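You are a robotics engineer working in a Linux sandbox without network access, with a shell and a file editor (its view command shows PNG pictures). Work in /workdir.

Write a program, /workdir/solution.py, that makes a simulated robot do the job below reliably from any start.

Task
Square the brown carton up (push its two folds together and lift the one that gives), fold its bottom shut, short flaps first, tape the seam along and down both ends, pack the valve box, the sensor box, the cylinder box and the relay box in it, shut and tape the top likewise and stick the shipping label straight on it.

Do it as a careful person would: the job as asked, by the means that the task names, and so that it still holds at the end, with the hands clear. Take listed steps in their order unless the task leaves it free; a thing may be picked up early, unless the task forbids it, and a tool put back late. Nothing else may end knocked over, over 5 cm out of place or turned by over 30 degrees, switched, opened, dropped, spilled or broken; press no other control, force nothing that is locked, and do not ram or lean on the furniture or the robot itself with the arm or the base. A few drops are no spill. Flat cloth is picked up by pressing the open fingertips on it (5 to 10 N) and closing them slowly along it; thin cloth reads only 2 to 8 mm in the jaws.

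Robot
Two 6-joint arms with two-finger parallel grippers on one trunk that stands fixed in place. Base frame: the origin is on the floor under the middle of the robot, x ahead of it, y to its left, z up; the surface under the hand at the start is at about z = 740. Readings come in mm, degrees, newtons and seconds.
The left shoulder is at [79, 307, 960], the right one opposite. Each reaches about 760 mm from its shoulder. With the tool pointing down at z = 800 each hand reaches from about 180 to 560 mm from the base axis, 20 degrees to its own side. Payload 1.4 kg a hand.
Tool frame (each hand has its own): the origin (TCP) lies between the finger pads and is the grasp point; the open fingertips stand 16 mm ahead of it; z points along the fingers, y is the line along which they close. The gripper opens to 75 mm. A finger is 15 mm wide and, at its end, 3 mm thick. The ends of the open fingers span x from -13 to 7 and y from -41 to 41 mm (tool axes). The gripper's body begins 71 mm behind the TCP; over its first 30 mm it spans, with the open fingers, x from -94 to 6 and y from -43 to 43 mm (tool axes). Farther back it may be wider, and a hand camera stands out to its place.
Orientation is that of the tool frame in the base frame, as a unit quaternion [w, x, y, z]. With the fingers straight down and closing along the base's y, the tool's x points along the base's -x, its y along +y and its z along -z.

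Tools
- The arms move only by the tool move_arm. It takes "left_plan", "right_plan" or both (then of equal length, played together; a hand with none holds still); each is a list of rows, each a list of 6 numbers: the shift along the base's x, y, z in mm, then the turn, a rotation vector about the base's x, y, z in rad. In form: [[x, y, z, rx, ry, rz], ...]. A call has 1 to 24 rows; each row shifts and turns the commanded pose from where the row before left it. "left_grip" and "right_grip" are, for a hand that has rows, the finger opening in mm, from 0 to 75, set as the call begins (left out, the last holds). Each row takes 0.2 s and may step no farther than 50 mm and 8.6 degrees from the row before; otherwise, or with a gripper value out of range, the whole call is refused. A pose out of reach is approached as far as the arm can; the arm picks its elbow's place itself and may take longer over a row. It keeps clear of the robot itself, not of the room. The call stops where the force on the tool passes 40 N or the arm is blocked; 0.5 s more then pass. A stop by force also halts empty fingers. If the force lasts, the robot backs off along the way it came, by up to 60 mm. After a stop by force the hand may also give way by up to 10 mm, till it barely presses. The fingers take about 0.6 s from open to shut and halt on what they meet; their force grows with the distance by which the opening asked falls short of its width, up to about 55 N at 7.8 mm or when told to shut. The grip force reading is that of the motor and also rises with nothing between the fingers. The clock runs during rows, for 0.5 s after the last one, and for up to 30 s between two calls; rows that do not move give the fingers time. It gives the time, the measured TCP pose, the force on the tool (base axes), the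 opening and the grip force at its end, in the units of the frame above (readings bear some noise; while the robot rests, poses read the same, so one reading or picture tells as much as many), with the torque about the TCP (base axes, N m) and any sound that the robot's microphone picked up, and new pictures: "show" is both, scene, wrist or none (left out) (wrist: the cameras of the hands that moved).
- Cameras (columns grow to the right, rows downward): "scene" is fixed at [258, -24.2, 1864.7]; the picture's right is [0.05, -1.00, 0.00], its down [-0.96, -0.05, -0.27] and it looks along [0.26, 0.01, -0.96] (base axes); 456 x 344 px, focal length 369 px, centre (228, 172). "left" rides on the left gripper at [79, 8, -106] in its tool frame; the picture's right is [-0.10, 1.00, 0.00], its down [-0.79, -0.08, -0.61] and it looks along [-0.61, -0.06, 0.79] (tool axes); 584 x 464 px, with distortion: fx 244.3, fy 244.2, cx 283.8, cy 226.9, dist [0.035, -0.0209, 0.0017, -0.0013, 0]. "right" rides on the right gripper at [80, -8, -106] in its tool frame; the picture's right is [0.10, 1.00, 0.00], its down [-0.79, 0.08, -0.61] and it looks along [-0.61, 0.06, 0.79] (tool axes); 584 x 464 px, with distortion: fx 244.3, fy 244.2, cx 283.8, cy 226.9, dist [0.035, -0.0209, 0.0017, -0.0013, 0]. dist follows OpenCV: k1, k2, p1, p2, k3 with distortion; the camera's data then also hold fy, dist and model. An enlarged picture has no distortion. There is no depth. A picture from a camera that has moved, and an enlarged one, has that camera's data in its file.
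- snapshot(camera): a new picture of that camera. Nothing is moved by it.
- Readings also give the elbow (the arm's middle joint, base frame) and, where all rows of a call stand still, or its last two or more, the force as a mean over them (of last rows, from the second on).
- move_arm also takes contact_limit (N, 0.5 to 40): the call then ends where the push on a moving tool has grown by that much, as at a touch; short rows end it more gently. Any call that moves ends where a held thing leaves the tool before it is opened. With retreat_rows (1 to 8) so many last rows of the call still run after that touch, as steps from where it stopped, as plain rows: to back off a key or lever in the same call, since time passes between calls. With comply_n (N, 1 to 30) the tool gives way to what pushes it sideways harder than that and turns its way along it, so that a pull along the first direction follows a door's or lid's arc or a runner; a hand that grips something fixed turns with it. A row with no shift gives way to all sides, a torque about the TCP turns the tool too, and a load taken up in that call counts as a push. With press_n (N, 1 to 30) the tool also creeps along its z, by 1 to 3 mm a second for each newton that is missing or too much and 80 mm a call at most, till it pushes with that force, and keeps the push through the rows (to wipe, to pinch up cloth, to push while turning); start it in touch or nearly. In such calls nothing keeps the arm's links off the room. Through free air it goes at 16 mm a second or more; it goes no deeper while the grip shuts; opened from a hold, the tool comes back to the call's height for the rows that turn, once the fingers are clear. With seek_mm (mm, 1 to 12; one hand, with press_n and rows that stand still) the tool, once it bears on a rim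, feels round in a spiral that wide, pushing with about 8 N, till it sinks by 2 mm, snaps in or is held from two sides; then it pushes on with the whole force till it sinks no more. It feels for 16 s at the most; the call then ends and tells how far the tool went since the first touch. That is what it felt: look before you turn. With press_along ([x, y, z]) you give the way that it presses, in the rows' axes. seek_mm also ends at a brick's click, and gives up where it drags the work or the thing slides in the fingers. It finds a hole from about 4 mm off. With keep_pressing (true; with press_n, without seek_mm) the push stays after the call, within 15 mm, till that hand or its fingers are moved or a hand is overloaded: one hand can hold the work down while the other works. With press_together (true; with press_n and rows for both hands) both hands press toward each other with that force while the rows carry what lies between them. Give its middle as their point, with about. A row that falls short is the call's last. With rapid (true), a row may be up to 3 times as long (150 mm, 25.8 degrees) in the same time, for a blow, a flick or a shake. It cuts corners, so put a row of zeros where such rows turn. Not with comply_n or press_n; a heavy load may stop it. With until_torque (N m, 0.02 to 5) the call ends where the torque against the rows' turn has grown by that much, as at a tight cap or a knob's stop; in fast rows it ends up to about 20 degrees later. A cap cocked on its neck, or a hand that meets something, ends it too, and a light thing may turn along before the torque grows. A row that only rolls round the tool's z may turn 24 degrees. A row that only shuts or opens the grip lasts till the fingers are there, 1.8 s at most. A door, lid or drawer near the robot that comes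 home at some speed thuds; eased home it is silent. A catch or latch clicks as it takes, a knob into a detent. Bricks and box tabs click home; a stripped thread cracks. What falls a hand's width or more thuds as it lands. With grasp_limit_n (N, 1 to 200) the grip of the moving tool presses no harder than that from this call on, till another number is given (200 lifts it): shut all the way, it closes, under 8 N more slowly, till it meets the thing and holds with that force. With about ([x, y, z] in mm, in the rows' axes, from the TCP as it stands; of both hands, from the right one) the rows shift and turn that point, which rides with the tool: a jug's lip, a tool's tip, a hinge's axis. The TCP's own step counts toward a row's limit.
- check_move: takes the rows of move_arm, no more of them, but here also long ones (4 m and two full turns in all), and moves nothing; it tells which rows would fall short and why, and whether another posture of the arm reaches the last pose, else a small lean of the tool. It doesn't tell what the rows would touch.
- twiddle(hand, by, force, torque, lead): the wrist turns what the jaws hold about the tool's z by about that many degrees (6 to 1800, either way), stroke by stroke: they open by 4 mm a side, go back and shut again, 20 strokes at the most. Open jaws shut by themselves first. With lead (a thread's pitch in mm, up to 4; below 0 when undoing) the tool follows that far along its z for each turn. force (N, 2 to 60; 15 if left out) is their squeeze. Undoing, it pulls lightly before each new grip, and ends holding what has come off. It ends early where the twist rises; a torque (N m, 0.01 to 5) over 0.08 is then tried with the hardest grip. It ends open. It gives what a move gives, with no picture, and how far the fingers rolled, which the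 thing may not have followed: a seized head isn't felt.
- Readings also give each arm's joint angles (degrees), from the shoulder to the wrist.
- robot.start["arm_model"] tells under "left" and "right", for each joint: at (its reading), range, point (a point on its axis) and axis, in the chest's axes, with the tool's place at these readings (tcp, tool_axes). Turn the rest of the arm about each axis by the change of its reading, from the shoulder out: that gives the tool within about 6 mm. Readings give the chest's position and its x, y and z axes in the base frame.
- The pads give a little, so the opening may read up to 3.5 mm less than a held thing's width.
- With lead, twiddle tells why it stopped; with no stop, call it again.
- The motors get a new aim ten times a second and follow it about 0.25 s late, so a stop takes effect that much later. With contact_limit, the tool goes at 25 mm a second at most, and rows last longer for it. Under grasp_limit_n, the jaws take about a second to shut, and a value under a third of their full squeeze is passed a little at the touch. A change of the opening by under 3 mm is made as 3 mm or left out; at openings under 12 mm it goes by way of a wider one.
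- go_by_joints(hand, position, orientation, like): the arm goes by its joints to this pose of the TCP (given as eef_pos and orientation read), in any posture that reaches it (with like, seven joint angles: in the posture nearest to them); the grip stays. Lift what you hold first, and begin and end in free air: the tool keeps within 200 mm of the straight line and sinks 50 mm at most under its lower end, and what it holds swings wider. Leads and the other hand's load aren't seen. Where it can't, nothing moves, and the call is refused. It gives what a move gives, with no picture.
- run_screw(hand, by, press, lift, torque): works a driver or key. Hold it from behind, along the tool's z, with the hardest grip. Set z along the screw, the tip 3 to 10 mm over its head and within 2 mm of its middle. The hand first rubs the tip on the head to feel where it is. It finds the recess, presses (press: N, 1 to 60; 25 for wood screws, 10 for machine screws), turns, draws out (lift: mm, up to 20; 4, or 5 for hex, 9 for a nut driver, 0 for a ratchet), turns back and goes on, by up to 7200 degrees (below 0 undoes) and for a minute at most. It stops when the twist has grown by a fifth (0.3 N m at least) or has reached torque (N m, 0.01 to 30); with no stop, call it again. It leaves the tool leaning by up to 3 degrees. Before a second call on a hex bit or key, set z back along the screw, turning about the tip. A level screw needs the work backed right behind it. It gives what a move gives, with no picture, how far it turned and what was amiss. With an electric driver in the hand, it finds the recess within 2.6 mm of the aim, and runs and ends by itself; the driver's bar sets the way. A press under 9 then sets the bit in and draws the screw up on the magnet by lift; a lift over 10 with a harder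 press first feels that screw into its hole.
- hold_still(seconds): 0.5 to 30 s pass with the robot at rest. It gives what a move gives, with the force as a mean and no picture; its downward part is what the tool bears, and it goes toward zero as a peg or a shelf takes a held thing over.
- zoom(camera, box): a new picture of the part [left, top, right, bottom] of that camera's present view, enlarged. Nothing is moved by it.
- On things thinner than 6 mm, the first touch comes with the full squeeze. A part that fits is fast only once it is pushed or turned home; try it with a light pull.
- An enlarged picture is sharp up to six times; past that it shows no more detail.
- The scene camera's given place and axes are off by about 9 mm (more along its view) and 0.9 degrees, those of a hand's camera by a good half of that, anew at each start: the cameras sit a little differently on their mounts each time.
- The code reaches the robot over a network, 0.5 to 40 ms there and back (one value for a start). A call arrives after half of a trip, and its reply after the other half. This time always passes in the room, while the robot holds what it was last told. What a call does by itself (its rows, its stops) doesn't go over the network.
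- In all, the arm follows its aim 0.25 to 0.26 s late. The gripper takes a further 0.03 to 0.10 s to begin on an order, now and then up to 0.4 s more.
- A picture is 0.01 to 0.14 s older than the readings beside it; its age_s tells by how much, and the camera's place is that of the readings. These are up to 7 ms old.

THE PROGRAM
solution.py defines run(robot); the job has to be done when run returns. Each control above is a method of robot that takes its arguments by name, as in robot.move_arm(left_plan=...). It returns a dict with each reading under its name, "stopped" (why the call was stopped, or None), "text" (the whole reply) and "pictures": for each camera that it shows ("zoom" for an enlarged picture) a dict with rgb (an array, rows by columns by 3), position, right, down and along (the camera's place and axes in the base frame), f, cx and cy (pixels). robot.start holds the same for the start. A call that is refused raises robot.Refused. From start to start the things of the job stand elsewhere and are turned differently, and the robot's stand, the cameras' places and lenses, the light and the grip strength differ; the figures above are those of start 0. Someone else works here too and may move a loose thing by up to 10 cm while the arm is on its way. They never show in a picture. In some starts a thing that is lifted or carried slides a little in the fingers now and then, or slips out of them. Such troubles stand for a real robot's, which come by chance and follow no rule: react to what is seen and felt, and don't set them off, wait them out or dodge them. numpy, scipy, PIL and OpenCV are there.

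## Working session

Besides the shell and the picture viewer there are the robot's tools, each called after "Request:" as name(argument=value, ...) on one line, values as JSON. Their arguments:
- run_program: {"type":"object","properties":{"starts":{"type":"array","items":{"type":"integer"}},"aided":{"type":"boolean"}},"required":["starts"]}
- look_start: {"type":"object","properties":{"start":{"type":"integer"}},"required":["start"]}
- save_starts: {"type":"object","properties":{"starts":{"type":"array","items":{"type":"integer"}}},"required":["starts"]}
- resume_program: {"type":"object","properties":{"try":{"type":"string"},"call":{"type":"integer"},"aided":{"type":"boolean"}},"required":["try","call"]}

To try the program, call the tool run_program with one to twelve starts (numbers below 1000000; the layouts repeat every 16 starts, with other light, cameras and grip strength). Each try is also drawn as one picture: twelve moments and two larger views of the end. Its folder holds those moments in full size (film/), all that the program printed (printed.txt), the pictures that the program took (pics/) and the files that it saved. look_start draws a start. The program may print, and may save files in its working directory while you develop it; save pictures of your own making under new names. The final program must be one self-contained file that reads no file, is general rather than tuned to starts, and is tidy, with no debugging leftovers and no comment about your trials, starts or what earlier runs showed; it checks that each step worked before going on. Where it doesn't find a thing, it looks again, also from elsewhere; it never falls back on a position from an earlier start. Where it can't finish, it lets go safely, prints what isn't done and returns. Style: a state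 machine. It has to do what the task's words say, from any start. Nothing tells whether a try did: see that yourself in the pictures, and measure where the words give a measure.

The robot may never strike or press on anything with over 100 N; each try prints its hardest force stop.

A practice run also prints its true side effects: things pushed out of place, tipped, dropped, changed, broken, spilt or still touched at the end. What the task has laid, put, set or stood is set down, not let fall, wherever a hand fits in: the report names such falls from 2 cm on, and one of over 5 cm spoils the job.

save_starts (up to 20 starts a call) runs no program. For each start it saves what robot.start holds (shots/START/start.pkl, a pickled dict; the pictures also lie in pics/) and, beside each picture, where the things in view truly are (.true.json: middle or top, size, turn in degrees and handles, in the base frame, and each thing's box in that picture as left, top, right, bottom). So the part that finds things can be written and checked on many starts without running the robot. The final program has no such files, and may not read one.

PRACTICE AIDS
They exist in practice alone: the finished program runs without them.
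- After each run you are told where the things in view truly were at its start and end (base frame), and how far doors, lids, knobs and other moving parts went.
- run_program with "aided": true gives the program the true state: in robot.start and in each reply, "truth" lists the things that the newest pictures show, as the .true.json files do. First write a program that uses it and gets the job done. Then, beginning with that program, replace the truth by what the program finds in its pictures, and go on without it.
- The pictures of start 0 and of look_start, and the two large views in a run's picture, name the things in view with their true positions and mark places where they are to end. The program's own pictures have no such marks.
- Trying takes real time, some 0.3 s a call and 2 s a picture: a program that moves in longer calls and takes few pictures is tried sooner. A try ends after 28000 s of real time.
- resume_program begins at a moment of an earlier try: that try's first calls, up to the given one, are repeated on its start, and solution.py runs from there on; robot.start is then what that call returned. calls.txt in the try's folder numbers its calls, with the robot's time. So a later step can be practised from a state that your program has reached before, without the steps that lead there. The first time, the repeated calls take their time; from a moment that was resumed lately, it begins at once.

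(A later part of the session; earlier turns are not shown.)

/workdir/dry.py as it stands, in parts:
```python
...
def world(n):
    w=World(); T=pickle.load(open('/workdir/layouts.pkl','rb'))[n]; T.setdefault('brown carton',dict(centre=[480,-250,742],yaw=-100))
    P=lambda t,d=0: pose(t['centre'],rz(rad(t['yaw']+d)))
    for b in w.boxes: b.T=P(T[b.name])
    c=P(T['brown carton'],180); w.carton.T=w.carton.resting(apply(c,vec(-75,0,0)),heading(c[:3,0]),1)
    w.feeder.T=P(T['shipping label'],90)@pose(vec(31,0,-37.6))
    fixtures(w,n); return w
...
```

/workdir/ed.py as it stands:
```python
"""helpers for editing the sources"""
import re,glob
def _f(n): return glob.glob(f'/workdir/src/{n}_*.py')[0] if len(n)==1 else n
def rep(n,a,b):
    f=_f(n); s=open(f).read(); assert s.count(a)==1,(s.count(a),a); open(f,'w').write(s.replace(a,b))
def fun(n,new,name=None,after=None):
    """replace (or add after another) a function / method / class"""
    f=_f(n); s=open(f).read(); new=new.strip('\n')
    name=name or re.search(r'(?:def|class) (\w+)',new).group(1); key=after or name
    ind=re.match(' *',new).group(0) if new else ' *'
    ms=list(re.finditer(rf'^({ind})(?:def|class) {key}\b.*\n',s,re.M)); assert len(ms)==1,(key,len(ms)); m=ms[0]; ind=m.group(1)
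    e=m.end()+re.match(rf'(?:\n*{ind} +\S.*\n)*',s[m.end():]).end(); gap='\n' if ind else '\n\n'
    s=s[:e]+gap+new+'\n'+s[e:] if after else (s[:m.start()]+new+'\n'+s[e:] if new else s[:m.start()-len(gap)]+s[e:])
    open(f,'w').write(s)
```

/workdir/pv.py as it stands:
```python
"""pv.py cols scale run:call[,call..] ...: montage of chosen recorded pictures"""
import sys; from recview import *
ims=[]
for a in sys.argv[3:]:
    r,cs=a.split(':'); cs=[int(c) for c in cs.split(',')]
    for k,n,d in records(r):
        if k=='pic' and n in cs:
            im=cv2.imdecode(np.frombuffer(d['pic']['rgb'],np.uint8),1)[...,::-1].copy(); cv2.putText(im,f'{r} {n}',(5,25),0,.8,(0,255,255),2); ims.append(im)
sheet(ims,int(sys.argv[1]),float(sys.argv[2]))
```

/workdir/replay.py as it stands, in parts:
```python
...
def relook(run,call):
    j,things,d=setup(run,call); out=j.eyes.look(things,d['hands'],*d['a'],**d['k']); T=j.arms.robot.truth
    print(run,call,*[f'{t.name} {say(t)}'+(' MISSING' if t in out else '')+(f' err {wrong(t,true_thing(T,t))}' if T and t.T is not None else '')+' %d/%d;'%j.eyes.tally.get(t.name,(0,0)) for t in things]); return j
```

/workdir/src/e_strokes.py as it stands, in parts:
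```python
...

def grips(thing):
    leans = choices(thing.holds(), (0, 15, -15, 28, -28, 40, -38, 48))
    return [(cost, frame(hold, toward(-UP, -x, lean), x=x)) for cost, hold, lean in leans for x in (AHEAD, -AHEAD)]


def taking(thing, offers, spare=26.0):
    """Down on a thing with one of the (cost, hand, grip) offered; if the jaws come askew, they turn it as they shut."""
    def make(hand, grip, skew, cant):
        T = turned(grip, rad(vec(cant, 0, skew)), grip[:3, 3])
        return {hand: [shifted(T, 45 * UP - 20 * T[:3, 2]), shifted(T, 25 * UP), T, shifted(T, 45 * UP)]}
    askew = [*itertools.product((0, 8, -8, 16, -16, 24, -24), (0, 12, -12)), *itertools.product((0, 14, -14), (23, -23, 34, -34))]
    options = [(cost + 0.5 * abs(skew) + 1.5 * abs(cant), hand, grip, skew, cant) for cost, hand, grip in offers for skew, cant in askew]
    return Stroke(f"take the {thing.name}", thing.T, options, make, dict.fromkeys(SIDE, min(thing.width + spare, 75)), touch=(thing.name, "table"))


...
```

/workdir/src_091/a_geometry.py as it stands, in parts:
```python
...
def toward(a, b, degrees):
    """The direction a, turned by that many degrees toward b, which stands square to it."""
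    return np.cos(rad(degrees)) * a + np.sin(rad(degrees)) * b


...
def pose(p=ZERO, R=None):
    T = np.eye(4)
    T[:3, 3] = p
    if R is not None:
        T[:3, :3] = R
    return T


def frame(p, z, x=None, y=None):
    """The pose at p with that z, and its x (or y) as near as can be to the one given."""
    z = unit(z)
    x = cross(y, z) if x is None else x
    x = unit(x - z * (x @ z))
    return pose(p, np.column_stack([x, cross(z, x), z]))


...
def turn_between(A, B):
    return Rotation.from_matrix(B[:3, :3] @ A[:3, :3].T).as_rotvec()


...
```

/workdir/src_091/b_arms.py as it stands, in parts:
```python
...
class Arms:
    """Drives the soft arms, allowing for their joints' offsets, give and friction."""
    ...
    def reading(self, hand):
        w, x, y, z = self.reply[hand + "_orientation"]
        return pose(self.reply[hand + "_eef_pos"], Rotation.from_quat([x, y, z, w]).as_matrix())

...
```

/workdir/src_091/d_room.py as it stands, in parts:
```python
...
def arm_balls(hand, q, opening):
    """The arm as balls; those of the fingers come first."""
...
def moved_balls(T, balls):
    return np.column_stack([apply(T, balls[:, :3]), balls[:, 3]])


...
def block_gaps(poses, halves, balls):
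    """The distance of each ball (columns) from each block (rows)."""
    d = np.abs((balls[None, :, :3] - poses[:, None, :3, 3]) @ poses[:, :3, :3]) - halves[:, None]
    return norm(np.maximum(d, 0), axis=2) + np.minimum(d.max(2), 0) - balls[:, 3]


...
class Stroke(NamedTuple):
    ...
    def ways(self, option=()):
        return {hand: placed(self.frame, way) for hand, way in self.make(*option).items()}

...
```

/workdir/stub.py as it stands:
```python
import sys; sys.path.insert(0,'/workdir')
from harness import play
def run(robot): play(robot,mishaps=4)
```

```bash
cd /workdir && cat > e1.py <<'EOF'
from ed import *
rep('e','''    askew = [*itertools.product((0, 8, -8, 16, -16, 24, -24), (0, 12, -12)), *itertools.product((0, 14, -14), (23, -23, 34, -34))]
    options = [(cost + 0.5 * abs(skew) + 1.5 * abs(cant), hand, grip, skew, cant) for cost, hand, grip in offers for skew, cant in askew]
''','''    options = [(cost + 0.5 * abs(skew) + 1.5 * abs(cant), hand, grip, skew, cant) for cost, hand, grip in offers for skew, cant in ASKEW[hand]]
''')
rep('e','''def grips(thing):''','''# (skew, cant) in degrees; a far cant gives a loose fit, which only does for the left hand, since that merely hands things over
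ASKEW = {"right": list(itertools.product((0, 8, -8, 16, -16, 24, -24), (0, 12, -12)))}
ASKEW["left"] = ASKEW["right"] + list(itertools.product((0, 14, -14), (23, -23, 34, -34)))


def grips(thing):''')
EOF
./py e1.py; cat harness.py; cat replay.py; grep -l "robot's body" runs/0[89]*/log.txt
```

```text
"""dev harness: logging, recording, resuming"""
import sys,os,pickle,time,glob,traceback,io; sys.path[:0]=['/workdir/src','/workdir']
import g_job as J
from g_job import *
from truth import *
import facts
_log=None
def log(*a,**k):
    global _log
    _log=_log or open('log.txt','a',buffering=1); print(*a,file=_log)
STD=('taken','time','left_','right_','chest','left joints allow','right joints allow','stops so far')
class Spy:
    def __init__(s,robot):
        s.r=robot; s.start=robot.start; s.Refused=robot.Refused; s.n=0; s.truth={}; s.ever={}; s.job=None; s.npic=0; s.rec=open('rec.pkl','wb'); s.take(robot.start)
    def take(s,r):
        if r.get('truth'): s.truth={t['name']:t for t in r['truth']}; s.ever.update(s.truth); s.since={**getattr(s,'since',{}),**s.truth}
    def __getattr__(s,name):
        if name.startswith('__') or name=='since': raise AttributeError(name)
        f=getattr(s.r,name)
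        def g(**k):
            r=f(**k); s.n+=1
            if name not in ('zoom','snapshot'): s.since={}
            s.take(r)
            ex=[l for l in r['text'].split('\n') if not l.startswith(STD) and 'times; it has' not in l and l.strip()]
            if ex: log(f'   [{s.n}] !{name}:',' | '.join(ex))
            for c,p in (r.get('pictures') or {}).items():
                s.npic+=1; s.dump('pic',dict(call=name,args=k,key=c,pic={**p,'rgb':cv2.imencode('.png',p['rgb'])[1].tobytes()}))
            return r
        return g
    def dump(s,kind,d): pickle.dump((kind,s.n,d),s.rec); s.rec.flush()
class LogArms(Arms):
    def play(s,paths,*a,**k):
        try: Arms.play(s,paths,*a,**k)
        finally:
            f=sys._getframe(1)
            while f.f_code.co_name in('move','drive','travel','go','roll','steer'): f=f.f_back
            w=s.robot.job.world; c=true_carton(s.robot.truth,w.carton) if s.robot.truth else None; t=say(c); same=t==getattr(s,'_t','?'); s._t=t
            x=''
            if w.gun.hand and c and 'red tape gun' in s.robot.truth and 'right' in paths:
                g=w.gun.at(s.now('right')@w.gun.grasp); L=inv(c.lid()); x=f' roller goal{apply(inv(w.carton.lid())@s.aim("right")@w.gun.grasp,ROLLER).round()} true{apply(L@true_thing(s.robot.truth,g).T,ROLLER).round()}'
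            if f.f_code.co_name=='push':
                v=f.f_back.f_locals; x=' N%.1f got%.0f lever%.0f'%(v['newtons'],*s.robot.job.on_flap(v['pair'],v['hand']))
            log(f'   [{s.robot.n}] {f.f_code.co_name} t{s.reply["time"]:.0f}',*[f"{h[0].upper()} lag{s.lag(h).round()} F{s.exerted(h,s.goal[h].at).round()} g{s.opening(h)}" for h in paths],x,'' if same else '| '+t)
class P(pickle.Pickler):
    def persistent_id(s,o): return 'robot' if isinstance(o,Spy) else None
    def reducer_override(s,o):
        if isinstance(o,View): return (object.__new__,(View,),{**{k:v for k,v in vars(o).items() if k not in('rgb','maps','light','blank')},'light':Shape(o.light.shape)})
        return NotImplemented
class Shape:
    def __init__(s,shape): s.shape=shape
def freeze(o): b=io.BytesIO(); P(b).dump((o,dict(BASE))); return b.getvalue()
def thaw(b,robot):
    u=pickle.Unpickler(io.BytesIO(b)); u.persistent_load=lambda i:robot; o,base=u.load(); BASE.update(base); upgrade(o); return o
def records(f):
    with open(f,'rb') as h:
        while True:
            try: yield pickle.load(h)
            except Exception: return
def watch(E):
    look=E.look
    def logged(s,things,hands=(),*a,**k):
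        R=s.robot; things=list(things); t0=time.process_time(); R.dump('look',dict(job=freeze(R.job),things=[t.name for t in things],hands=list(hands),a=a,k=k,state=R.job.state.__name__))
        out=look(s,things,hands,*a,**k); R.dump('seen',dict(truth=R.since,reply={k:v for k,v in s.arms.reply.items() if k!='pictures'}))
        log(f'   [{R.n}] look',''.join(h[0] for h in hands),f'cpu{time.process_time()-t0:.1f}',*[f'{t.name} {say(t)}'+(' MISSING' if t in out else '')+(f' err {wrong(t,true_thing(R.since,t))}' if R.since and t.T is not None else '')+' %d/%d;'%s.tally.get(t.name,(0,0)) for t in things])
        return out
    E.look=logged
    fit,search=E.fit,E.search
    def fit2(s,*a,**k):
        out=fit(s,*a,**k)
        if out and not k: log('      refuted',*[t.name+' %d/%d'%s.tally[t.name] for t in out])
        return out
    def search2(s,t,*a):
        out=search(s,t,*a); log(f'      search {t.name} {s.score:.2f} {say(t) if out else None}'); return out
    E.fit,E.search=fit2,search2
    fp=E.find_packed
    def fp2(s,b):
        out=fp(s,b); t=s.robot.truth.get(b.name); log(f'      packed {b.name} {out} {b.stowed[:3,3].round()}',t and f"true {apply(inv(s.world.carton.lid()),t['centre']).round()} y{wrap(t['yaw']-deg(s.world.carton.yaw),180):.0f} tilt{t['tilt']}"); return out
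    E.find_packed=fp2
    sh=E.bare
    def sh2(s,c,p):
        out=sh(s,c,p); log(f'      tape {c}',','.join(f'{x:.0f}' for x in (100*s.score).filled(-1))); return out
    E.bare=sh2
    rc=E.reconsider
    def rc2(s,t,*a):
        was=say(t); g=s.agreement[t]; rc(s,t,*a); log(f'      reconsider {t.name} {g:.2f}', 'same' if say(t)==was else f'{was} -> {say(t)}',getattr(t,'half',''))
    E.reconsider=rc2
def upgrade(j):
    for t in j.world.things+[j.world.board]: t.perch=getattr(t,'perch',0.)
    if not hasattr(j,'taken_with'):
        j.taken_with={t:t.grasp for t in j.world.things}; j.carton.taped=frozenset([-1] if 'bottom taped' in j.done else [])
        for t in j.world.things: t.dropped=t.borrowed=False; t.home=None
        j.gun.home=j.gun_home; j.packed=list(j.world.boxes) if 'boxes packed' in j.done else j.packed
        for b in j.packed: b.T=None
class Stop(Exception): pass
def frozen(run,call,kind='state',robot=None):
    d=[d for k,n,d in records(glob.glob(f'/workdir/runs/{run}/rec.pkl')[0]) if k==kind and n<=call][-1]; return thaw(d['job'],robot)
def stepwise(job,say,rows=2):
    """from now on plays a few rows at a time and logs say()"""
    A=job.arms
    def play(s,paths,*a,**k):
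        n=max(map(len,paths.values()))
        if k.get('rapid'): return Arms.play(s,paths,*a,**k)
        for i in range(0,n,rows): Arms.play(s,{h:p[i:i+rows] or p[-1:] for h,p in paths.items()},*a,**k); log(f'   [{s.robot.n}]',say())
    LogArms.play=play
def play(robot,resume=None,until=None,mishaps=99,then=None,first=None):
    """resume=(try, call); until=(state name, end)"""
    R=Spy(robot); E=J.Eyes; watch(E); t0=time.time()
    def said(*a): log('!!',*a); print(*a)
    J.print=said
    def wrap_state(name,f):
        def g(s):
            R.dump('state',dict(job=freeze(s),state=name)); log(f'== [{R.n}] {name} t{s.arms.reply["time"]:.0f} wall{time.time()-t0:.0f} pics{R.npic}')
            if until in((name,s.end),name) or sum(s.mishaps.values())-m0>=mishaps: raise Stop
            return f(s)
        g.__name__=name; return g
    import inspect,re
    for name in set(re.findall(r'self\.(\w+)(?![\w(.\[])',''.join(l for l in inspect.getsourcelines(Job)[0] if ' return ' in l),re.M))|{'survey','turn_over'}:
        if callable(getattr(Job,name,None)): setattr(Job,name,wrap_state(name,getattr(Job,name)))
    if resume:
        d=[d for kind,n,d in records(glob.glob(f'/workdir/runs/{resume[0]}*/rec.pkl')[0]) if kind=='state' and n==resume[1]][0]
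        job=thaw(d['job'],R); R.n=resume[1]; upgrade(job)
    else:
        arms,world=LogArms(R),World(); job=Job(arms,world,E(R,arms,world))
    R.job=job; m0=sum(job.mishaps.values())
    try:
        if first: first(job)
        job.run()
    except Stop:
        if then: then(job)
    except Exception: log(traceback.format_exc()); print('CRASH')
    log(f'== [{R.n}] end t{job.arms.reply["time"]:.0f} wall{time.time()-t0:.0f} pics{R.npic}')
def trace(job,state,rows=2):
    """stepwise log of the fingertips in the true carton's frame for the slow moves"""
    A=job.arms; w=job.world
    def tell():
        R=A.robot; R.snapshot(camera='scene'); c=true_carton(R.truth,w.carton)
        if not c: return '?'
        L=inv(c.lid()); B=inv(w.carton.lid()); r=B[:3,:3]
        return ' '.join(f'{h[0].upper()} at{apply(L,A.tip(h)).round()} lag{(r@A.lag(h)).round()} F{(r@A.exerted(h)).round()}' for h in SIDE)+f' C{apply(B,c.lid()[:3,3]).round()} '+say(c).split(') ')[1]
    stepwise(job,tell,rows)
def ends(job,name):
    """enlarged pictures of the carton's ends from the hands' cameras, and from above"""
    A=job.arms; R=A.robot; c=job.carton; ims=[]
    for h in SIDE:
        v=job.eyes.hand_view(h); job.eyes.place([v]); p,d=v.project(apply(c.lid(),vec(SIDE[h]*END,0,-50))); r=100*v.f[0]/d
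        try: ims.append(R.zoom(camera=h,box=[int(x) for x in np.clip([p[0]-1.25*r,p[1]-r,p[0]+1.25*r,p[1]+r],0,[584,464]*2)])['pictures']['zoom']['rgb'])
        except Exception as e: log('zoom',h,p,e)
    p,d=job.eyes.overview.project(c.p); ims.append(R.zoom(camera='scene',box=[int(x) for x in (p[0]-80,p[1]-60,p[0]+80,p[1]+60)])['pictures']['zoom']['rgb'])
    cv2.imwrite(name+'.png',np.hstack([cv2.resize(i,(400,310),interpolation=cv2.INTER_AREA) for i in ims])[...,::-1])
def at(run,state,nth=0):
    import re
    n=int(re.findall(r'== \[(\d+)\] %s '%state,open(f'/workdir/runs/{run}/log.txt').read())[nth]); return frozen(run,n)
"""replays a recorded look offline: j,views,d = setup(run,call)"""
import sys; sys.path[:0]=['/workdir/src','/workdir']
from harness import *
class Fake:
    class Refused(Exception): pass
    def __init__(s,pics): s.pics=pics; s.job=None
    def nxt(s):
        d=s.pics.pop(0); p=dict(d['pic']); p['rgb']=cv2.imdecode(np.frombuffer(p['rgb'],np.uint8),1); return {'pictures':{d['key']:p}}
    def snapshot(s,camera): return s.nxt()
    def zoom(s,camera,box): return s.nxt()
    def hold_still(s,seconds): return s.after or s.job.arms.reply
def setup(run,call):
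    """call: the number on the look's log line"""
    rs=list(records(f'/workdir/runs/{run}/rec.pkl'))
    e=[i for i,(k,n,d) in enumerate(rs) if k=='seen' and n==call][0]; b=max(i for i in range(e) if rs[i][0]=='look')
    R=Fake([d for k,n,d in rs[b:e] if k=='pic']); d=rs[b][2]; j=thaw(d['job'],R); R.job=j; j.eyes.unused=[]; R.after=rs[e][2].get('reply'); R.truth=rs[e][2]['truth']
    things=[t for n in d['things'] for t in j.world.things if t.name==n]
    return j,things,d
def relook(run,call):
    j,things,d=setup(run,call); out=j.eyes.look(things,d['hands'],*d['a'],**d['k']); T=j.arms.robot.truth
    print(run,call,*[f'{t.name} {say(t)}'+(' MISSING' if t in out else '')+(f' err {wrong(t,true_thing(T,t))}' if T and t.T is not None else '')+' %d/%d;'%j.eyes.tally.get(t.name,(0,0)) for t in things]); return j
runs/095_start37/log.txt
```

```bash
cd /workdir && cat src/b_arms.py
```

```text
from a_geometry import *
# ---------------------------------------------------------------- the arms

SIDE = {"left": 1.0, "right": -1.0}
OTHER = {"left": "right", "right": "left"}
NOMINAL_BASE = {hand: vec(60, 300 * side, 960) for hand, side in SIDE.items()}
BASE = dict(NOMINAL_BASE)  # set right as the cameras learn where the arms truly stand
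Q_LOW = rad([-148, -88, 2, -88, 2, -118])
Q_HIGH = rad([173, 118, 175, 88, 178, 118])
UPPER, FORE, FORE_BEND, WRIST = 264.0, np.hypot(245, 60), np.arctan2(60, 245), 74.0
TCP_OFFSET = vec(44, 0, 166.3)
TOOL_AT_ZERO = ry(np.pi / 2)
TIP = vec(0, 0, 16)
STIFFNESS = vec(80, 80, 80, 10, 10, 10)  # N m per rad
FRICTION_LAG = rad([0.2, 0.75, 0.65, 0.62, 0.44, 0.4])


def chain(hand, q):
    """Elbow, two wrist points and the tool pose for six joint angles."""
    s = SIDE[hand]
    R = rz(-s * q[0])
    shoulder = BASE[hand] + 20 * R[:, 0]
    R = R @ ry(q[1])
    elbow = shoulder + UPPER * R[:, 2]
    R = R @ ry(q[2] - np.pi / 2)
    wrist = elbow + R @ vec(245, 0, 60)
    R = R @ ry(q[3])
    knuckle = wrist + WRIST * R[:, 0]
    R = R @ rz(s * (q[4] - np.pi / 2)) @ rx(-s * q[5]) @ TOOL_AT_ZERO
    return elbow, wrist, knuckle, pose(knuckle + R @ TCP_OFFSET, R)


def fk(hand, q):
    return chain(hand, q)[-1]


def ik(hand, T):
    """Joint angles for a tool pose, and their distance (rad) from the nearest limit; below 0 is out of reach."""
    s = SIDE[hand]
    w = T[:3, 3] - T[:3, :3] @ TCP_OFFSET - BASE[hand]
    swing = heading(w)
    M = rz(-swing) @ T[:3, :3] @ TOOL_AT_ZERO.T
    pitch = wrap(np.arctan2(-M[2, 0], M[0, 0]) - np.pi / 2) + np.pi / 2
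    yaw = np.arcsin(min(1, max(-1, M[1, 0])))
    roll = np.arctan2(-M[1, 2], M[1, 1])
    r = np.hypot(w[0], w[1]) - 20 - WRIST * np.cos(pitch)
    z = w[2] + WRIST * np.sin(pitch)
    c = (r * r + z * z - UPPER ** 2 - FORE ** 2) / (2 * UPPER * FORE)
    bend = np.arccos(min(1, max(-1, c)))
    lean = np.arctan2(r, z) - np.arctan2(FORE * np.sin(bend), UPPER + FORE * np.cos(bend))
    elbow = bend + FORE_BEND
    q = vec(-s * swing, lean, elbow, pitch - lean - elbow + np.pi / 2, np.pi / 2 + s * yaw, -s * roll)
    return q, min((q - Q_LOW).min(), (Q_HIGH - q).min(), 0.5 * (bend - 0.25) if c < 1 else 0.875 - c)


def joint_twists(hand, q):
    """How the hand moves (shift of the origin, turn) per rad of each joint."""
    s = SIDE[hand]
    elbow, wrist, knuckle, T = chain(hand, q)
    base, R = BASE[hand], rz(-s * q[0])
    axes = [-s * UP, R[:, 1], R[:, 1], R[:, 1], s * cross(knuckle - wrist, R[:, 1]) / WRIST, -s * T[:3, 2]]
    return np.hstack([np.cross([base, base + 20 * R[:, 0], elbow, wrist, knuckle, knuckle], axes), axes]).T


def jacobian(hand, q, point):
    """Motion (mm per rad of each joint) of a point given in the tool frame."""
    twists = joint_twists(hand, q)
    return twists[:3] + np.cross(twists[3:].T, apply(fk(hand, q), point)).T


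def fingertips(p, z, x=None, y=None):
    """The tool pose that has the fingertips at p."""
    return frame(p, z, x, y) @ pose(-TIP)


class Push(NamedTuple):
    """A tool pose, with the force that a point of the tool is to exert there."""
    pose: np.ndarray
    force: np.ndarray = ZERO
    at: np.ndarray = TIP


def as_push(goal):
    return goal if isinstance(goal, Push) else Push(goal)


def placed(W, way):
    return [Push(W @ goal.pose, W[:3, :3] @ goal.force, goal.at) for goal in map(as_push, way)]


class Arms:
    """Drives the soft arms, allowing for their joints' offsets, give and friction."""

    def __init__(self, robot):
        BASE.update(NOMINAL_BASE)
        self.robot = robot
        self.offset = {h: np.zeros(6) for h in SIDE}
        self.lead = {h: np.zeros(6) for h in SIDE}
        self.weight = {h: (0.0, ZERO) for h in SIDE}
        self.reply = robot.start
        self.sent, self.goal = {}, {}
        for hand in SIDE:
            self.start_afresh(hand)

    def reading(self, hand):
        w, x, y, z = self.reply[hand + "_orientation"]
        return pose(self.reply[hand + "_eef_pos"], Rotation.from_quat([x, y, z, w]).as_matrix())

    def angles(self, hand):
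        return rad(np.delete(self.reply[hand + "_joint angles"], 2))

    def q(self, hand):
        return self.angles(hand) + self.offset[hand]

    def now(self, hand):
        return fk(hand, self.q(hand))

    def tip(self, hand):
        return apply(self.now(hand), TIP)

    def opening(self, hand):
        return self.reply[hand + "_opening"]

    def pinching(self, hand):
        return self.opening(hand) > 1 and self.reply[hand + "_finger_force"] > 5

    def aim(self, hand):
        return self.goal[hand].pose

    def lag(self, hand):
        """What the hand's working point falls short of its goal."""
        goal = self.goal[hand]
        return apply(goal.pose, goal.at) - apply(self.now(hand), goal.at)

    def start_afresh(self, hand):
        """Takes it that the hand, free of outside force, has got to where it was told."""
        self.sent[hand] = ik(hand, shifted(self.reading(hand), BASE[hand] - NOMINAL_BASE[hand]))[0] + self.lead[hand]
        self.ease(hand)

    def line_up(self, hand):
        """In free air: tells the arm its goal outright, since after a stop it is not known just what it holds to."""
        q = self.command(hand, self.goal[hand])
        T = shifted(fk(hand, q), NOMINAL_BASE[hand] - BASE[hand])
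        orientation = np.roll(Rotation.from_matrix(T[:3, :3]).as_quat(), 1)
        with contextlib.suppress(self.robot.Refused):
            self.reply = self.robot.go_by_joints(hand=hand, position=T[:3, 3].tolist(), orientation=orientation.tolist(),
                                                 like=np.insert(deg(q), 2, 0).tolist())
            self.sent[hand] = q

    def ease(self, hand):
        self.goal[hand] = Push(self.now(hand))

    def give(self, hand, q, force, at):
        """How far the joints give under that force."""
        return jacobian(hand, q, at).T @ force / 1000 / STIFFNESS

    def sag(self, hand, q):
        """How far (mm) its load draws the hand from where it is told to be; at about 50 the robot takes the arm for blocked."""
        newtons, at = self.weight[hand]
        return norm(jacobian(hand, q, ZERO) @ self.give(hand, q, newtons * UP, at))

    def allowance(self, hand, q):
        newtons, at = self.weight[hand]
        return self.give(hand, q, newtons * UP, at) + self.lead[hand] - self.offset[hand]

    def exerted(self, hand, at=TIP):
        """The force that this point of the tool exerts, from how far the joints have given."""
        q = self.q(hand)
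        given = self.sent[hand] - self.allowance(hand, q) - q
        return np.linalg.lstsq(np.array([self.give(hand, q, e, at) / FRICTION_LAG for e in np.eye(3)]).T, given / FRICTION_LAG, rcond=None)[0]

    def command(self, hand, goal):
        """The joint angles to ask for, so that the tool gets to the goal."""
        q, margin = ik(hand, goal.pose)
        before, margin_before = ik(hand, self.aim(hand))
        require(margin > min(margin_before, 0) - 0.05, f"the {hand} arm cannot reach")
        self.lead[hand] = np.clip(self.lead[hand] + 8 * (q - before), -FRICTION_LAG, FRICTION_LAG)
        self.goal[hand] = goal
        q = np.clip(q + self.give(hand, q, goal.force, goal.at) + self.allowance(hand, q), Q_LOW, Q_HIGH)
        q[2] = max(q[2], FORE_BEND + 0.2)
        return q

    def play(self, paths, grip=None, rapid=False, **options):
        """Plays goals, a row for each, both hands in step."""
        limit = (90, 24) if rapid else (49, 8.4)
        rows = {h: [] for h in paths}
        sent, kept = dict(self.sent), (dict(self.goal), dict(self.lead))
        try:
            for k in range(max(map(len, paths.values()))):
                asked = {h: self.command(h, as_push(path[min(k, len(path) - 1)])) for h, path in paths.items()}
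                legs = {h: (fk(h, sent[h]), fk(h, asked[h])) for h in paths}
                n = len(fractions(max(span(*leg, *limit) for leg in legs.values())))
                for h, (A, B) in legs.items():
                    rows[h] += [(np.r_[B[:3, 3] - A[:3, 3], turn_between(A, B)] / n).tolist()] * n
                sent.update(asked)
        except Trouble:
            self.goal, self.lead = kept
            raise
        self.sent = sent
        options.update({h + "_grip": float(opening) for h, opening in (grip or {}).items()}, **({"rapid": True} if rapid else {}))
        self.heard = ""
        for first in range(0, max(map(len, rows.values())), 24):
            self.reply = self.robot.move_arm(**{h + "_plan": r[first:first + 24] for h, r in rows.items()}, **options)
            text = self.reply["text"]
            self.heard += "".join(line for line in text.splitlines() if line.startswith("heard"))
            if self.reply["stopped"] or "out of reach" in text:
                for hand in paths:
                    self.lead[hand] = np.zeros(6)
                    self.start_afresh(hand)
                raise Trouble(f"the arm was stopped ({self.reply['stopped'] or 'out of reach'})")

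    def move(self, goals, mm=30, degrees=6, **options):
        """Moves straight through the goals, by about that much a row."""
        goals = {h: [as_push(g) for g in (way if isinstance(way, list) else [way])] for h, way in goals.items()}
        paths = {h: [self.goal[h]] for h in goals}
        for k in range(max(map(len, goals.values()))):
            legs = {h: (paths[h][-1], way[min(k, len(way) - 1)]) for h, way in goals.items()}
            steps = max(max(span(a.pose, b.pose, mm, degrees), norm(b.force - a.force) / 6) for a, b in legs.values())
            for h, (a, b) in legs.items():
                at = b.at if b.force.any() else a.at
                paths[h] += [Push(blend(a.pose, b.pose, t), a.force + t * (b.force - a.force), at) for t in fractions(steps)[:-1]] + [b]
        self.play({h: path[1:] for h, path in paths.items()}, **options)

    def grip(self, hand, opening, newtons=200):
        self.play({hand: [self.goal[hand]]}, {hand: opening}, grasp_limit_n=newtons)
        return self.opening(hand)

    def wait(self, seconds=0.5):
        self.reply = self.robot.hold_still(seconds=seconds)
```

```bash
cd /workdir && cat > t.py <<'EOF'
from replay import *
j=relook('095_start37',268)
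print(j.chosen[0],j.chosen[2:],j.chosen[1].round(2))
b=j.world.boxes[1]
st=taking(b,[(0,*j.chosen[:2])],22); w=st.ways(j.chosen)['left']
for g in w:
    q,m=ik('left',g.pose); B=arm_balls('left',q,58)
    print(deg(q).round(),'tcp',g.pose[:3,3].round(),'z',g.pose[:3,2].round(2),'x',g.pose[:3,0].round(2))
    own=moved_balls(pose(BASE['left']),SHOULDER); n=len(FINGER)*2+len(PALM)+1
    d=(norm(B[:n,None,:3]-own[None,:,:3],axis=2)-B[:n,None,3]-own[None,:,3]).min(1); k=d.argmin(); print('  own shoulder gap',d[k].round(),k,B[k].round(), 'min x',(B[:n,0]-B[:n,3]).min().round())
EOF
./py t.py; sed -n 266,272p runs/095_start37/calls.txt | cut -c1-250; ./py pv.py 2 1 095_start37:266,268 
```

```text
095_start37 268 sensor box (295,212,754) y14 err [ 4.8  1.1 -0.1] [-0.1 -0.  -0. ] 23/24;
left [24, 0] [[  1.   0.  -0. -20.]
 [  0.  -1.  -0.   0.]
 [  0.   0.  -1.  11.]
 [  0.   0.   0.   1.]]
[  35.   -0.  143.   37.   90. -108.] tcp [275. 207. 830.] z [ 0. -0. -1.] x [ 0.8  0.6 -0. ]
  own shoulder gap 90.0 17 [190. 187. 886.  14.] min x 176.0
[  35.    8.  147.   25.   90. -108.] tcp [275. 207. 790.] z [ 0. -0. -1.] x [ 0.8  0.6 -0. ]
  own shoulder gap 100.0 22 [194. 181. 870.  15.] min x 176.0
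[  35.   14.  149.   17.   90. -108.] tcp [275. 207. 765.] z [ 0. -0. -1.] x [ 0.8  0.6 -0. ]
  own shoulder gap 108.0 22 [194. 181. 845.  15.] min x 176.0
[  35.    3.  145.   31.   90. -108.] tcp [275. 207. 810.] z [ 0. -0. -1.] x [ 0.8  0.6 -0. ]
  own shoulder gap 95.0 17 [190. 187. 866.  14.] min x 176.0
266 398.9 s hold_still
267 398.9 s zoom
268 399.0 s snapshot
269 400.2 s move_arm
270 401.1 s move_arm
271 401.9 s move_arm
272 403.5 s move_arm
```

View /workdir/v/a.png

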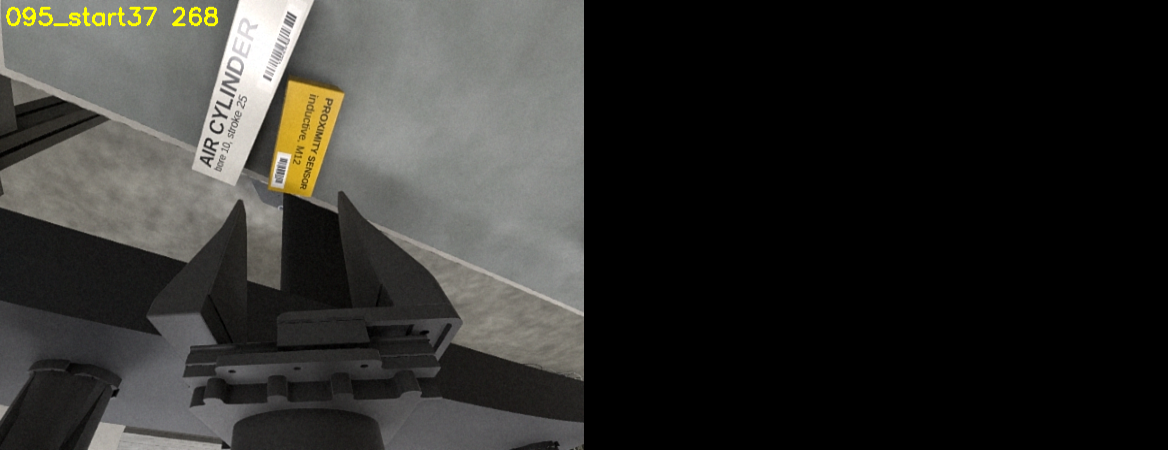

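```bash
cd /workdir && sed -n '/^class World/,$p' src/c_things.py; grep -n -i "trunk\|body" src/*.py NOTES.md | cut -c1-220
```

```text
class World:
    """The things and the table's near and left edges."""

    def __init__(self):
        self.carton, self.gun, self.feeder, self.label, self.board = Carton(), Gun(), Feeder(), Label(), Board()
        self.boxes = [Box(name) for name in BOXES]
        self.things = [self.carton, self.gun, self.feeder, self.label, *self.boxes]
        self.near, self.left = 0.0, 0.0

    def known(self):
        return [thing for thing in self.things if thing.T is not None]

    def held(self, hand):
        return next((thing for thing in self.things if thing.hand == hand), None)

    def before_board(self, points):
        return self.board.T is None or apply(inv(self.board.T), points)[:, 1] > 10

    def blocks(self):
        blocks = [("table", pose(vec(700, 0, TABLE - 100)), vec(520, 1500, 100)), CHEST, MAST]
        return blocks + [block for thing in [self.board, *self.things] if thing.T is not None and not thing.hand for block in thing.blocks()]
src/c_things.py:276:        return [Part("label", "white", self.offered(), LABEL)] * self.loaded + [Part("body", "dark", pose(vec(2, 0, 0)), vec(55, 60, self.height))]
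src/f_eyes.py:186:    """How a body moves (shift of the origin, turn) when it shifts along and turns about its own axes."""
src/f_eyes.py:260:        """How a body moves with each number of the filter's state."""
```

```bash
cd /workdir && grep -n "CHEST\b\|^MAST" src/*.py | head; cat > solution.py <<'EOF'
import sys; sys.path[:0]=['/workdir/src','/workdir']
from g_job import *
import re
def run(robot):
    A=Arms(robot); out=open('probe.txt','w')
    for hand,y,az,lean in (('left',207,37,0),('left',207,0,0),('left',207,60,0),('left',120,20,0),('left',300,70,0),('left',380,90,0),('right',-150,-30,0),('right',-50,0,0),('left',207,50,15),('left',207,180,0),('left',207,130,0),('left',60,130,0)):
      for z in (765,790):
        x=toward(AHEAD,LEFTWARD,az); res=[]
        for X in range(320,200,-10):
            T=frame(vec(X,y,z),toward(-UP,x,lean),x=x); q,m=ik(hand,T)
            if m<0.02: res.append(f'{X}:lim'); break
            R=A.reading(hand); q0=ik(hand,R)[0]; P=[fk(hand,q0+t*(q-q0)) for t in np.linspace(0,1,8)]
            rows=[np.r_[b[:3,3]-a[:3,3],turn_between(a,b)].tolist() for a,b in zip(P,P[1:])]
            t=robot.check_move(**{hand+'_plan':rows})['text']
            if 'body' in t:
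                B=arm_balls(hand,q,75)[:32]; g=block_gaps(CHEST[1][None],CHEST[2][None],B)[0]; k=g.argmin()
                res.append(f'{X}: gap {g[k]:.0f} ball {k} {B[k].round()} '+re.findall(r'short by [\d.]+ mm',t)[-1]); break
        print(hand,y,az,lean,z,res,file=out,flush=True)
EOF
```

```text
src/c_things.py:14:CHEST = ("chest", pose(vec(0, 0, 680)), vec(155, 450, 200))
src/c_things.py:15:MAST = ("mast", pose(vec(-45, 0, 1200)), vec(45, 45, 320))
src/c_things.py:319:        blocks = [("table", pose(vec(700, 0, TABLE - 100)), vec(520, 1500, 100)), CHEST, MAST]
src/f_eyes.py:99:        self.paint(canvas, apply(CHEST[1], wireframe(tuple(CHEST[2]), False)[1]), 1)
```

Request:
run_program(starts=[37], aided=true)

```text
start 37: the program ran to its end; ended at 2 s after 161 calls; force stops 0; side effects: none; picture: runs/096_start37/film.png
truly, at the start (base frame, mm): brown carton middle [420.0, -105.0, 742.0], turned -90.0 degrees; valve box middle [462.0, 112.0, 758.0], turned 30.0 degrees; brown carton inside top [375.0, -105.0, 818.0], turned -90.0 degrees; sensor box middle [295.0, 196.0, 754.0], turned 175.0 degrees; cylinder box middle [303.0, 260.0, 756.0], turned 0.0 degrees; relay box middle [389.0, 335.0, 757.0], turned -121.0 degrees; shipping label middle [565.0, 110.0, 815.0], turned -90.0 degrees; brown carton left bottom flap middle [335.0, -70.0, 748.0], turned to 0.0 degrees (shut 90.0, open 0.0); brown carton front bottom flap middle [331.0, -105.0, 742.0], turned to 0.0 degrees (shut 90.0, open 0.0); brown carton left wall middle [420.0, -70.0, 748.0], turned to 2.0 degrees (shut 90.0, open 0.0); brown carton back bottom flap middle [331.0, -255.0, 751.0], turned to 0.0 degrees (shut 90.0, open 0.0); brown carton back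 wall middle [420.0, -255.0, 751.0], turned to 178.0 degrees (shut 90.0, open 0.0); brown carton left top flap middle [505.0, -70.0, 748.0], turned to 0.0 degrees (shut 90.0, open 0.0); brown carton front top flap middle [509.0, -105.0, 742.0], turned to 0.0 degrees (shut 90.0, open 0.0); brown carton back top flap middle [509.0, -255.0, 751.0], turned to 0.0 degrees (shut 90.0, open 0.0); label feeder middle [596.0, 110.0, 777.0], turned -90.0 degrees
truly, at the end (base frame, mm): brown carton middle [420.0, -105.0, 742.0], turned -90.0 degrees; valve box middle [462.0, 112.0, 758.0], turned 30.0 degrees; brown carton inside top [375.0, -105.0, 818.0], turned -90.0 degrees; sensor box middle [295.0, 196.0, 754.0], turned 175.0 degrees; cylinder box middle [303.0, 260.0, 756.0], turned 0.0 degrees; relay box middle [389.0, 335.0, 757.0], turned -121.0 degrees; shipping label middle [565.0, 110.0, 815.0], turned -90.0 degrees; brown carton left bottom flap middle [335.0, -70.0, 748.0], turned to 0.0 degrees (shut 90.0, open 0.0); brown carton front bottom flap middle [331.0, -105.0, 742.0], turned to 0.0 degrees (shut 90.0, open 0.0); brown carton left wall middle [420.0, -70.0, 748.0], turned to 2.0 degrees (shut 90.0, open 0.0); brown carton back bottom flap middle [331.0, -255.0, 751.0], turned to 0.0 degrees (shut 90.0, open 0.0); brown carton back wall middle [420.0, -255.0, 751.0], turned to 178.0 degrees (shut 90.0, open 0.0); brown carton left top flap middle [505.0, -70.0, 748.0], turned to 0.0 degrees (shut 90.0, open 0.0); brown carton front top flap middle [509.0, -105.0, 742.0], turned to 0.0 degrees (shut 90.0, open 0.0); brown carton back top flap middle [509.0, -255.0, 751.0], turned to 0.0 degrees (shut 90.0, open 0.0); label feeder middle [596.0, 110.0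, 777.0], turned -90.0 degrees
truly, parts that move: brown carton left bottom flap turns from 90 (shut) to 0 (open) degrees: 0 at the start, 0 to 0 on the way, 0 at the end; brown carton front bottom flap turns from 90 (shut) to 0 (open) degrees: 0 at the start, 0 to 0 on the way, 0 at the end; brown carton left wall turns from 90 (shut) to 0 (open) degrees: 2 at the start, 2 to 2 on the way, 2 at the end; brown carton back bottom flap turns from 90 (shut) to 0 (open) degrees: 0 at the start, 0 to 0 on the way, 0 at the end; brown carton back wall turns from 90 (shut) to 0 (open) degrees: 178 at the start, 178 to 178 on the way, 178 at the end; brown carton left top flap turns from 90 (shut) to 0 (open) degrees: 0 at the start, 0 to 0 on the way, 0 at the end; brown carton front top flap turns from 90 (shut) to 0 (open) degrees: 0 at the start, 0 to 0 on the way, 0 at the end; brown carton back top flap turns from 90 (shut) to 0 (open) degrees: 0 at the start, 0 to 0 on the way, 0 at the end
```

```bash
cd /workdir && cat runs/096_start37/probe.txt; cp stub.py solution.py
```

```text
left 207 37 0 765 ['270: gap 10 ball 17 [179. 194. 821.  14.] short by 7.0 mm']
left 207 37 0 790 ['270: gap 10 ball 17 [179. 194. 846.  14.] short by 6.0 mm']
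left 207 0 0 765 ['320:lim']
left 207 0 0 790 ['320:lim']
left 207 60 0 765 ['260: gap 12 ball 17 [181. 160. 821.  14.] short by 3.0 mm']
left 207 60 0 790 ['260: gap 12 ball 17 [181. 160. 846.  14.] short by 3.0 mm']
left 120 20 0 765 ['320:lim']
left 120 20 0 790 ['320:lim']
left 300 70 0 765 ['240: gap 2 ball 17 [171. 240. 821.  14.] short by 11.0 mm']
left 300 70 0 790 ['250: gap 12 ball 17 [181. 240. 846.  14.] short by 3.0 mm']
left 380 90 0 765 ['220: gap 6 ball 15 [175. 372. 821.  14.] short by 9.0 mm']
left 380 90 0 790 ['220: gap 6 ball 15 [176. 372. 846.  14.] short by 10.0 mm']
right -150 -30 0 765 ['270: gap 9 ball 8 [ 178. -149.  821.   14.] short by 9.0 mm']
right -150 -30 0 790 ['270: gap 9 ball 8 [ 178. -149.  846.   14.] short by 8.0 mm']
right -50 0 0 765 ['320:lim']
right -50 0 0 790 ['320:lim']
left 207 50 15 765 ['270: gap 8 ball 17 [177. 165. 798.  14.] short by 9.0 mm']
left 207 50 15 790 ['270: gap 8 ball 17 [177. 165. 823.  14.] short by 9.0 mm']
left 207 180 0 765 []
left 207 180 0 790 []
left 207 130 0 765 ['210: gap -13 ball 30 [155. 273. 886.  19.] short by 8.0 mm']
left 207 130 0 790 ['210: gap 12 ball 30 [155. 273. 911.  19.] short by 9.0 mm']
left 60 130 0 765 []
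left 60 130 0 790 []
```

```bash
cd /workdir && cat > e1.py <<'EOF'
from ed import *
rep('c','''CHEST = ("chest", pose(vec(0, 0, 680)), vec(155, 450, 200))
''','''CHEST = ("chest", pose(vec(0, 0, 680)), vec(155, 450, 200))
BEFORE_CHEST = (*CHEST[:2], CHEST[2] + 20 * AHEAD)  # the robot lets no hand in there
''')
rep('c','''vec(520, 1500, 100)), CHEST, MAST]''','''vec(520, 1500, 100)), BEFORE_CHEST, MAST]''')
EOF
./py e1.py; timeout 500 ./py dry.py 2>&1 | cut -c1-200 | sort -n
```

```text
0 f(450,-70,92) o(450,-70,92) s(430,-130,118) t(460,-150,131) p(440,-230,112) pack 3 gun 1/1 sim 673 calls 354 pics 136 cpu 16 check_label
1 f(450,-70,92) o(450,-70,92) s(430,-130,118) t(460,-150,131) p(440,-230,112) pack 3 gun 0/0 sim 630 calls 326 pics 129 cpu 15 check_label
2 f(450,-70,92) o(450,-70,92) s(430,-130,118) t(460,-150,131) p(440,-230,112) pack 3 gun 0/0 sim 604 calls 315 pics 127 cpu 17 check_label
3 s(430,-130,118) pack -5 gun -2/-1 sim 2 calls 1 pics 2 cpu 47 !!survey: no room to tape the carton
4 f(405,-210,92) o(405,-210,100) s(420,-250,112) t(440,-170,128) p(430,-230,112) pack 2 gun 1/1 sim 640 calls 335 pics 132 cpu 38 check_label
5 f(435,-50,84) o(450,-70,92) s(430,-130,118) t(460,-150,131) p(440,-230,112) pack 3 gun 0/0 sim 620 calls 315 pics 127 cpu 16 check_label
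6 f(375,-110,92) o(375,-110,108) s(400,-210,118) t(440,-190,128) p(440,-230,112) pack 2 gun 0/0 sim 642 calls 327 pics 129 cpu 35 check_label
7 f(450,-130,92) o(450,-130,92) s(460,-130,118) t(460,-150,131) p(460,-230,112) pack 4 gun 1/1 sim 672 calls 347 pics 134 cpu 21 check_label
8 f(450,-70,92) o(450,-70,92) s(430,-130,118) t(460,-150,131) p(440,-230,112) pack 3 gun 0/0 sim 640 calls 334 pics 131 cpu 18 check_label
9 f(435,-70,92) o(435,-70,92) s(430,-130,118) t(460,-150,131) p(440,-230,112) pack 2 gun 0/0 sim 632 calls 326 pics 129 cpu 20 check_label
10 f(450,-70,92) o(450,-70,92) s(450,-130,118) t(460,-150,131) p(450,-230,112) pack 4 gun 1/1 sim 690 calls 365 pics 138 cpu 23 check_label
11 s(430,-150,118) pack -5 gun -2/-1 sim 2 calls 1 pics 2 cpu 53 !!survey: no room to tape the carton
12 f(420,-210,92) o(420,-230,92) s(420,-230,118) t(440,-190,128) p(440,-230,120) pack 5 gun 0/0 sim 665 calls 346 pics 133 cpu 61 check_label
13 f(450,-70,92) o(450,-70,92) s(430,-130,118) t(460,-150,131) p(440,-230,112) pack 3 gun 0/0 sim 619 calls 324 pics 129 cpu 21 check_label
14 f(435,-70,92) o(435,-70,92) s(430,-130,118) t(460,-150,131) p(440,-230,112) pack 3 gun 0/0 sim 599 calls 313 pics 127 cpu 15 check_label
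15 f(450,-70,92) o(450,-70,92) s(430,-130,118) t(460,-150,131) p(440,-230,112) pack 4 gun 0/0 sim 654 calls 334 pics 131 cpu 25 check_label
```

```bash
cd /workdir && ./lg 095_start42 300 440 | grep -i "packed\|!!\|cylinder" | cut -c1-260; ./py pv.py 2 1 095_start42:371,383
```

```text
 packed valve box True [4 15 -78] true [1 22 -79] y0 tilt0
 packed sensor box True [1 -42 -82] true [1 -35 -84] y-1 tilt0
 [352] look l cpu0.4 cylinder box (379,208,756) y-120 err [-1.8 2.5 0.2] [-0.1 0 0.2] 37/37;
 [364] look r cpu0.3 cylinder box (379,10,756) y0 err [-0.7 0.4 -0.1] [0 0 1.1] 46/46;
 [371] look r cpu0.4 carton (439,-228,792) y109 roll0 sq87 lb98 rb94 fb90 bb90 err [2.4 2.5 0.3] [0.1 0 0.8] 291/298; cylinder box (446,-241,959) y-70 err [4 0 -3.2] [0 0 1] 12/14;
!! pack: the cylinder box does not go down
 reconsider cylinder box 0.80 same [62.5 17 16]
 [387] look r cpu1.4 cylinder box (471,-232,877) y-70 err [6.6 1.6 -3.9] [0 0 1.8] 13/16;
 [396] look cpu0.2 tape gun (577,-642,769) y19 err ? 181/192; cylinder box (376,7,756) y1 err [-0.7 1.4 0] [0 0 0.9] 46/46; relay box (468,224,757) y-118 err [-1.3 6.5 0] [0 -0.1 -1.3] 38/38;
 [402] look r cpu0.3 cylinder box (376,7,756) y0 err [-0.9 0.6 -0.2] [0 0 0.5] 37/37;
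 [409] look r cpu0.4 carton (439,-228,793) y109 roll0 sq87 lb98 rb94 fb90 bb90 rt-2 err [2.6 2.6 0.4] [0.1 0 0.7] 287/299; cylinder box (444,-241,957) y-70 err [3.8 1.4 -3.3] [0 0 1] 13/15;
 packed cylinder box True [-12 -5 -80] true [-12 2 -82] y-1 tilt0
```

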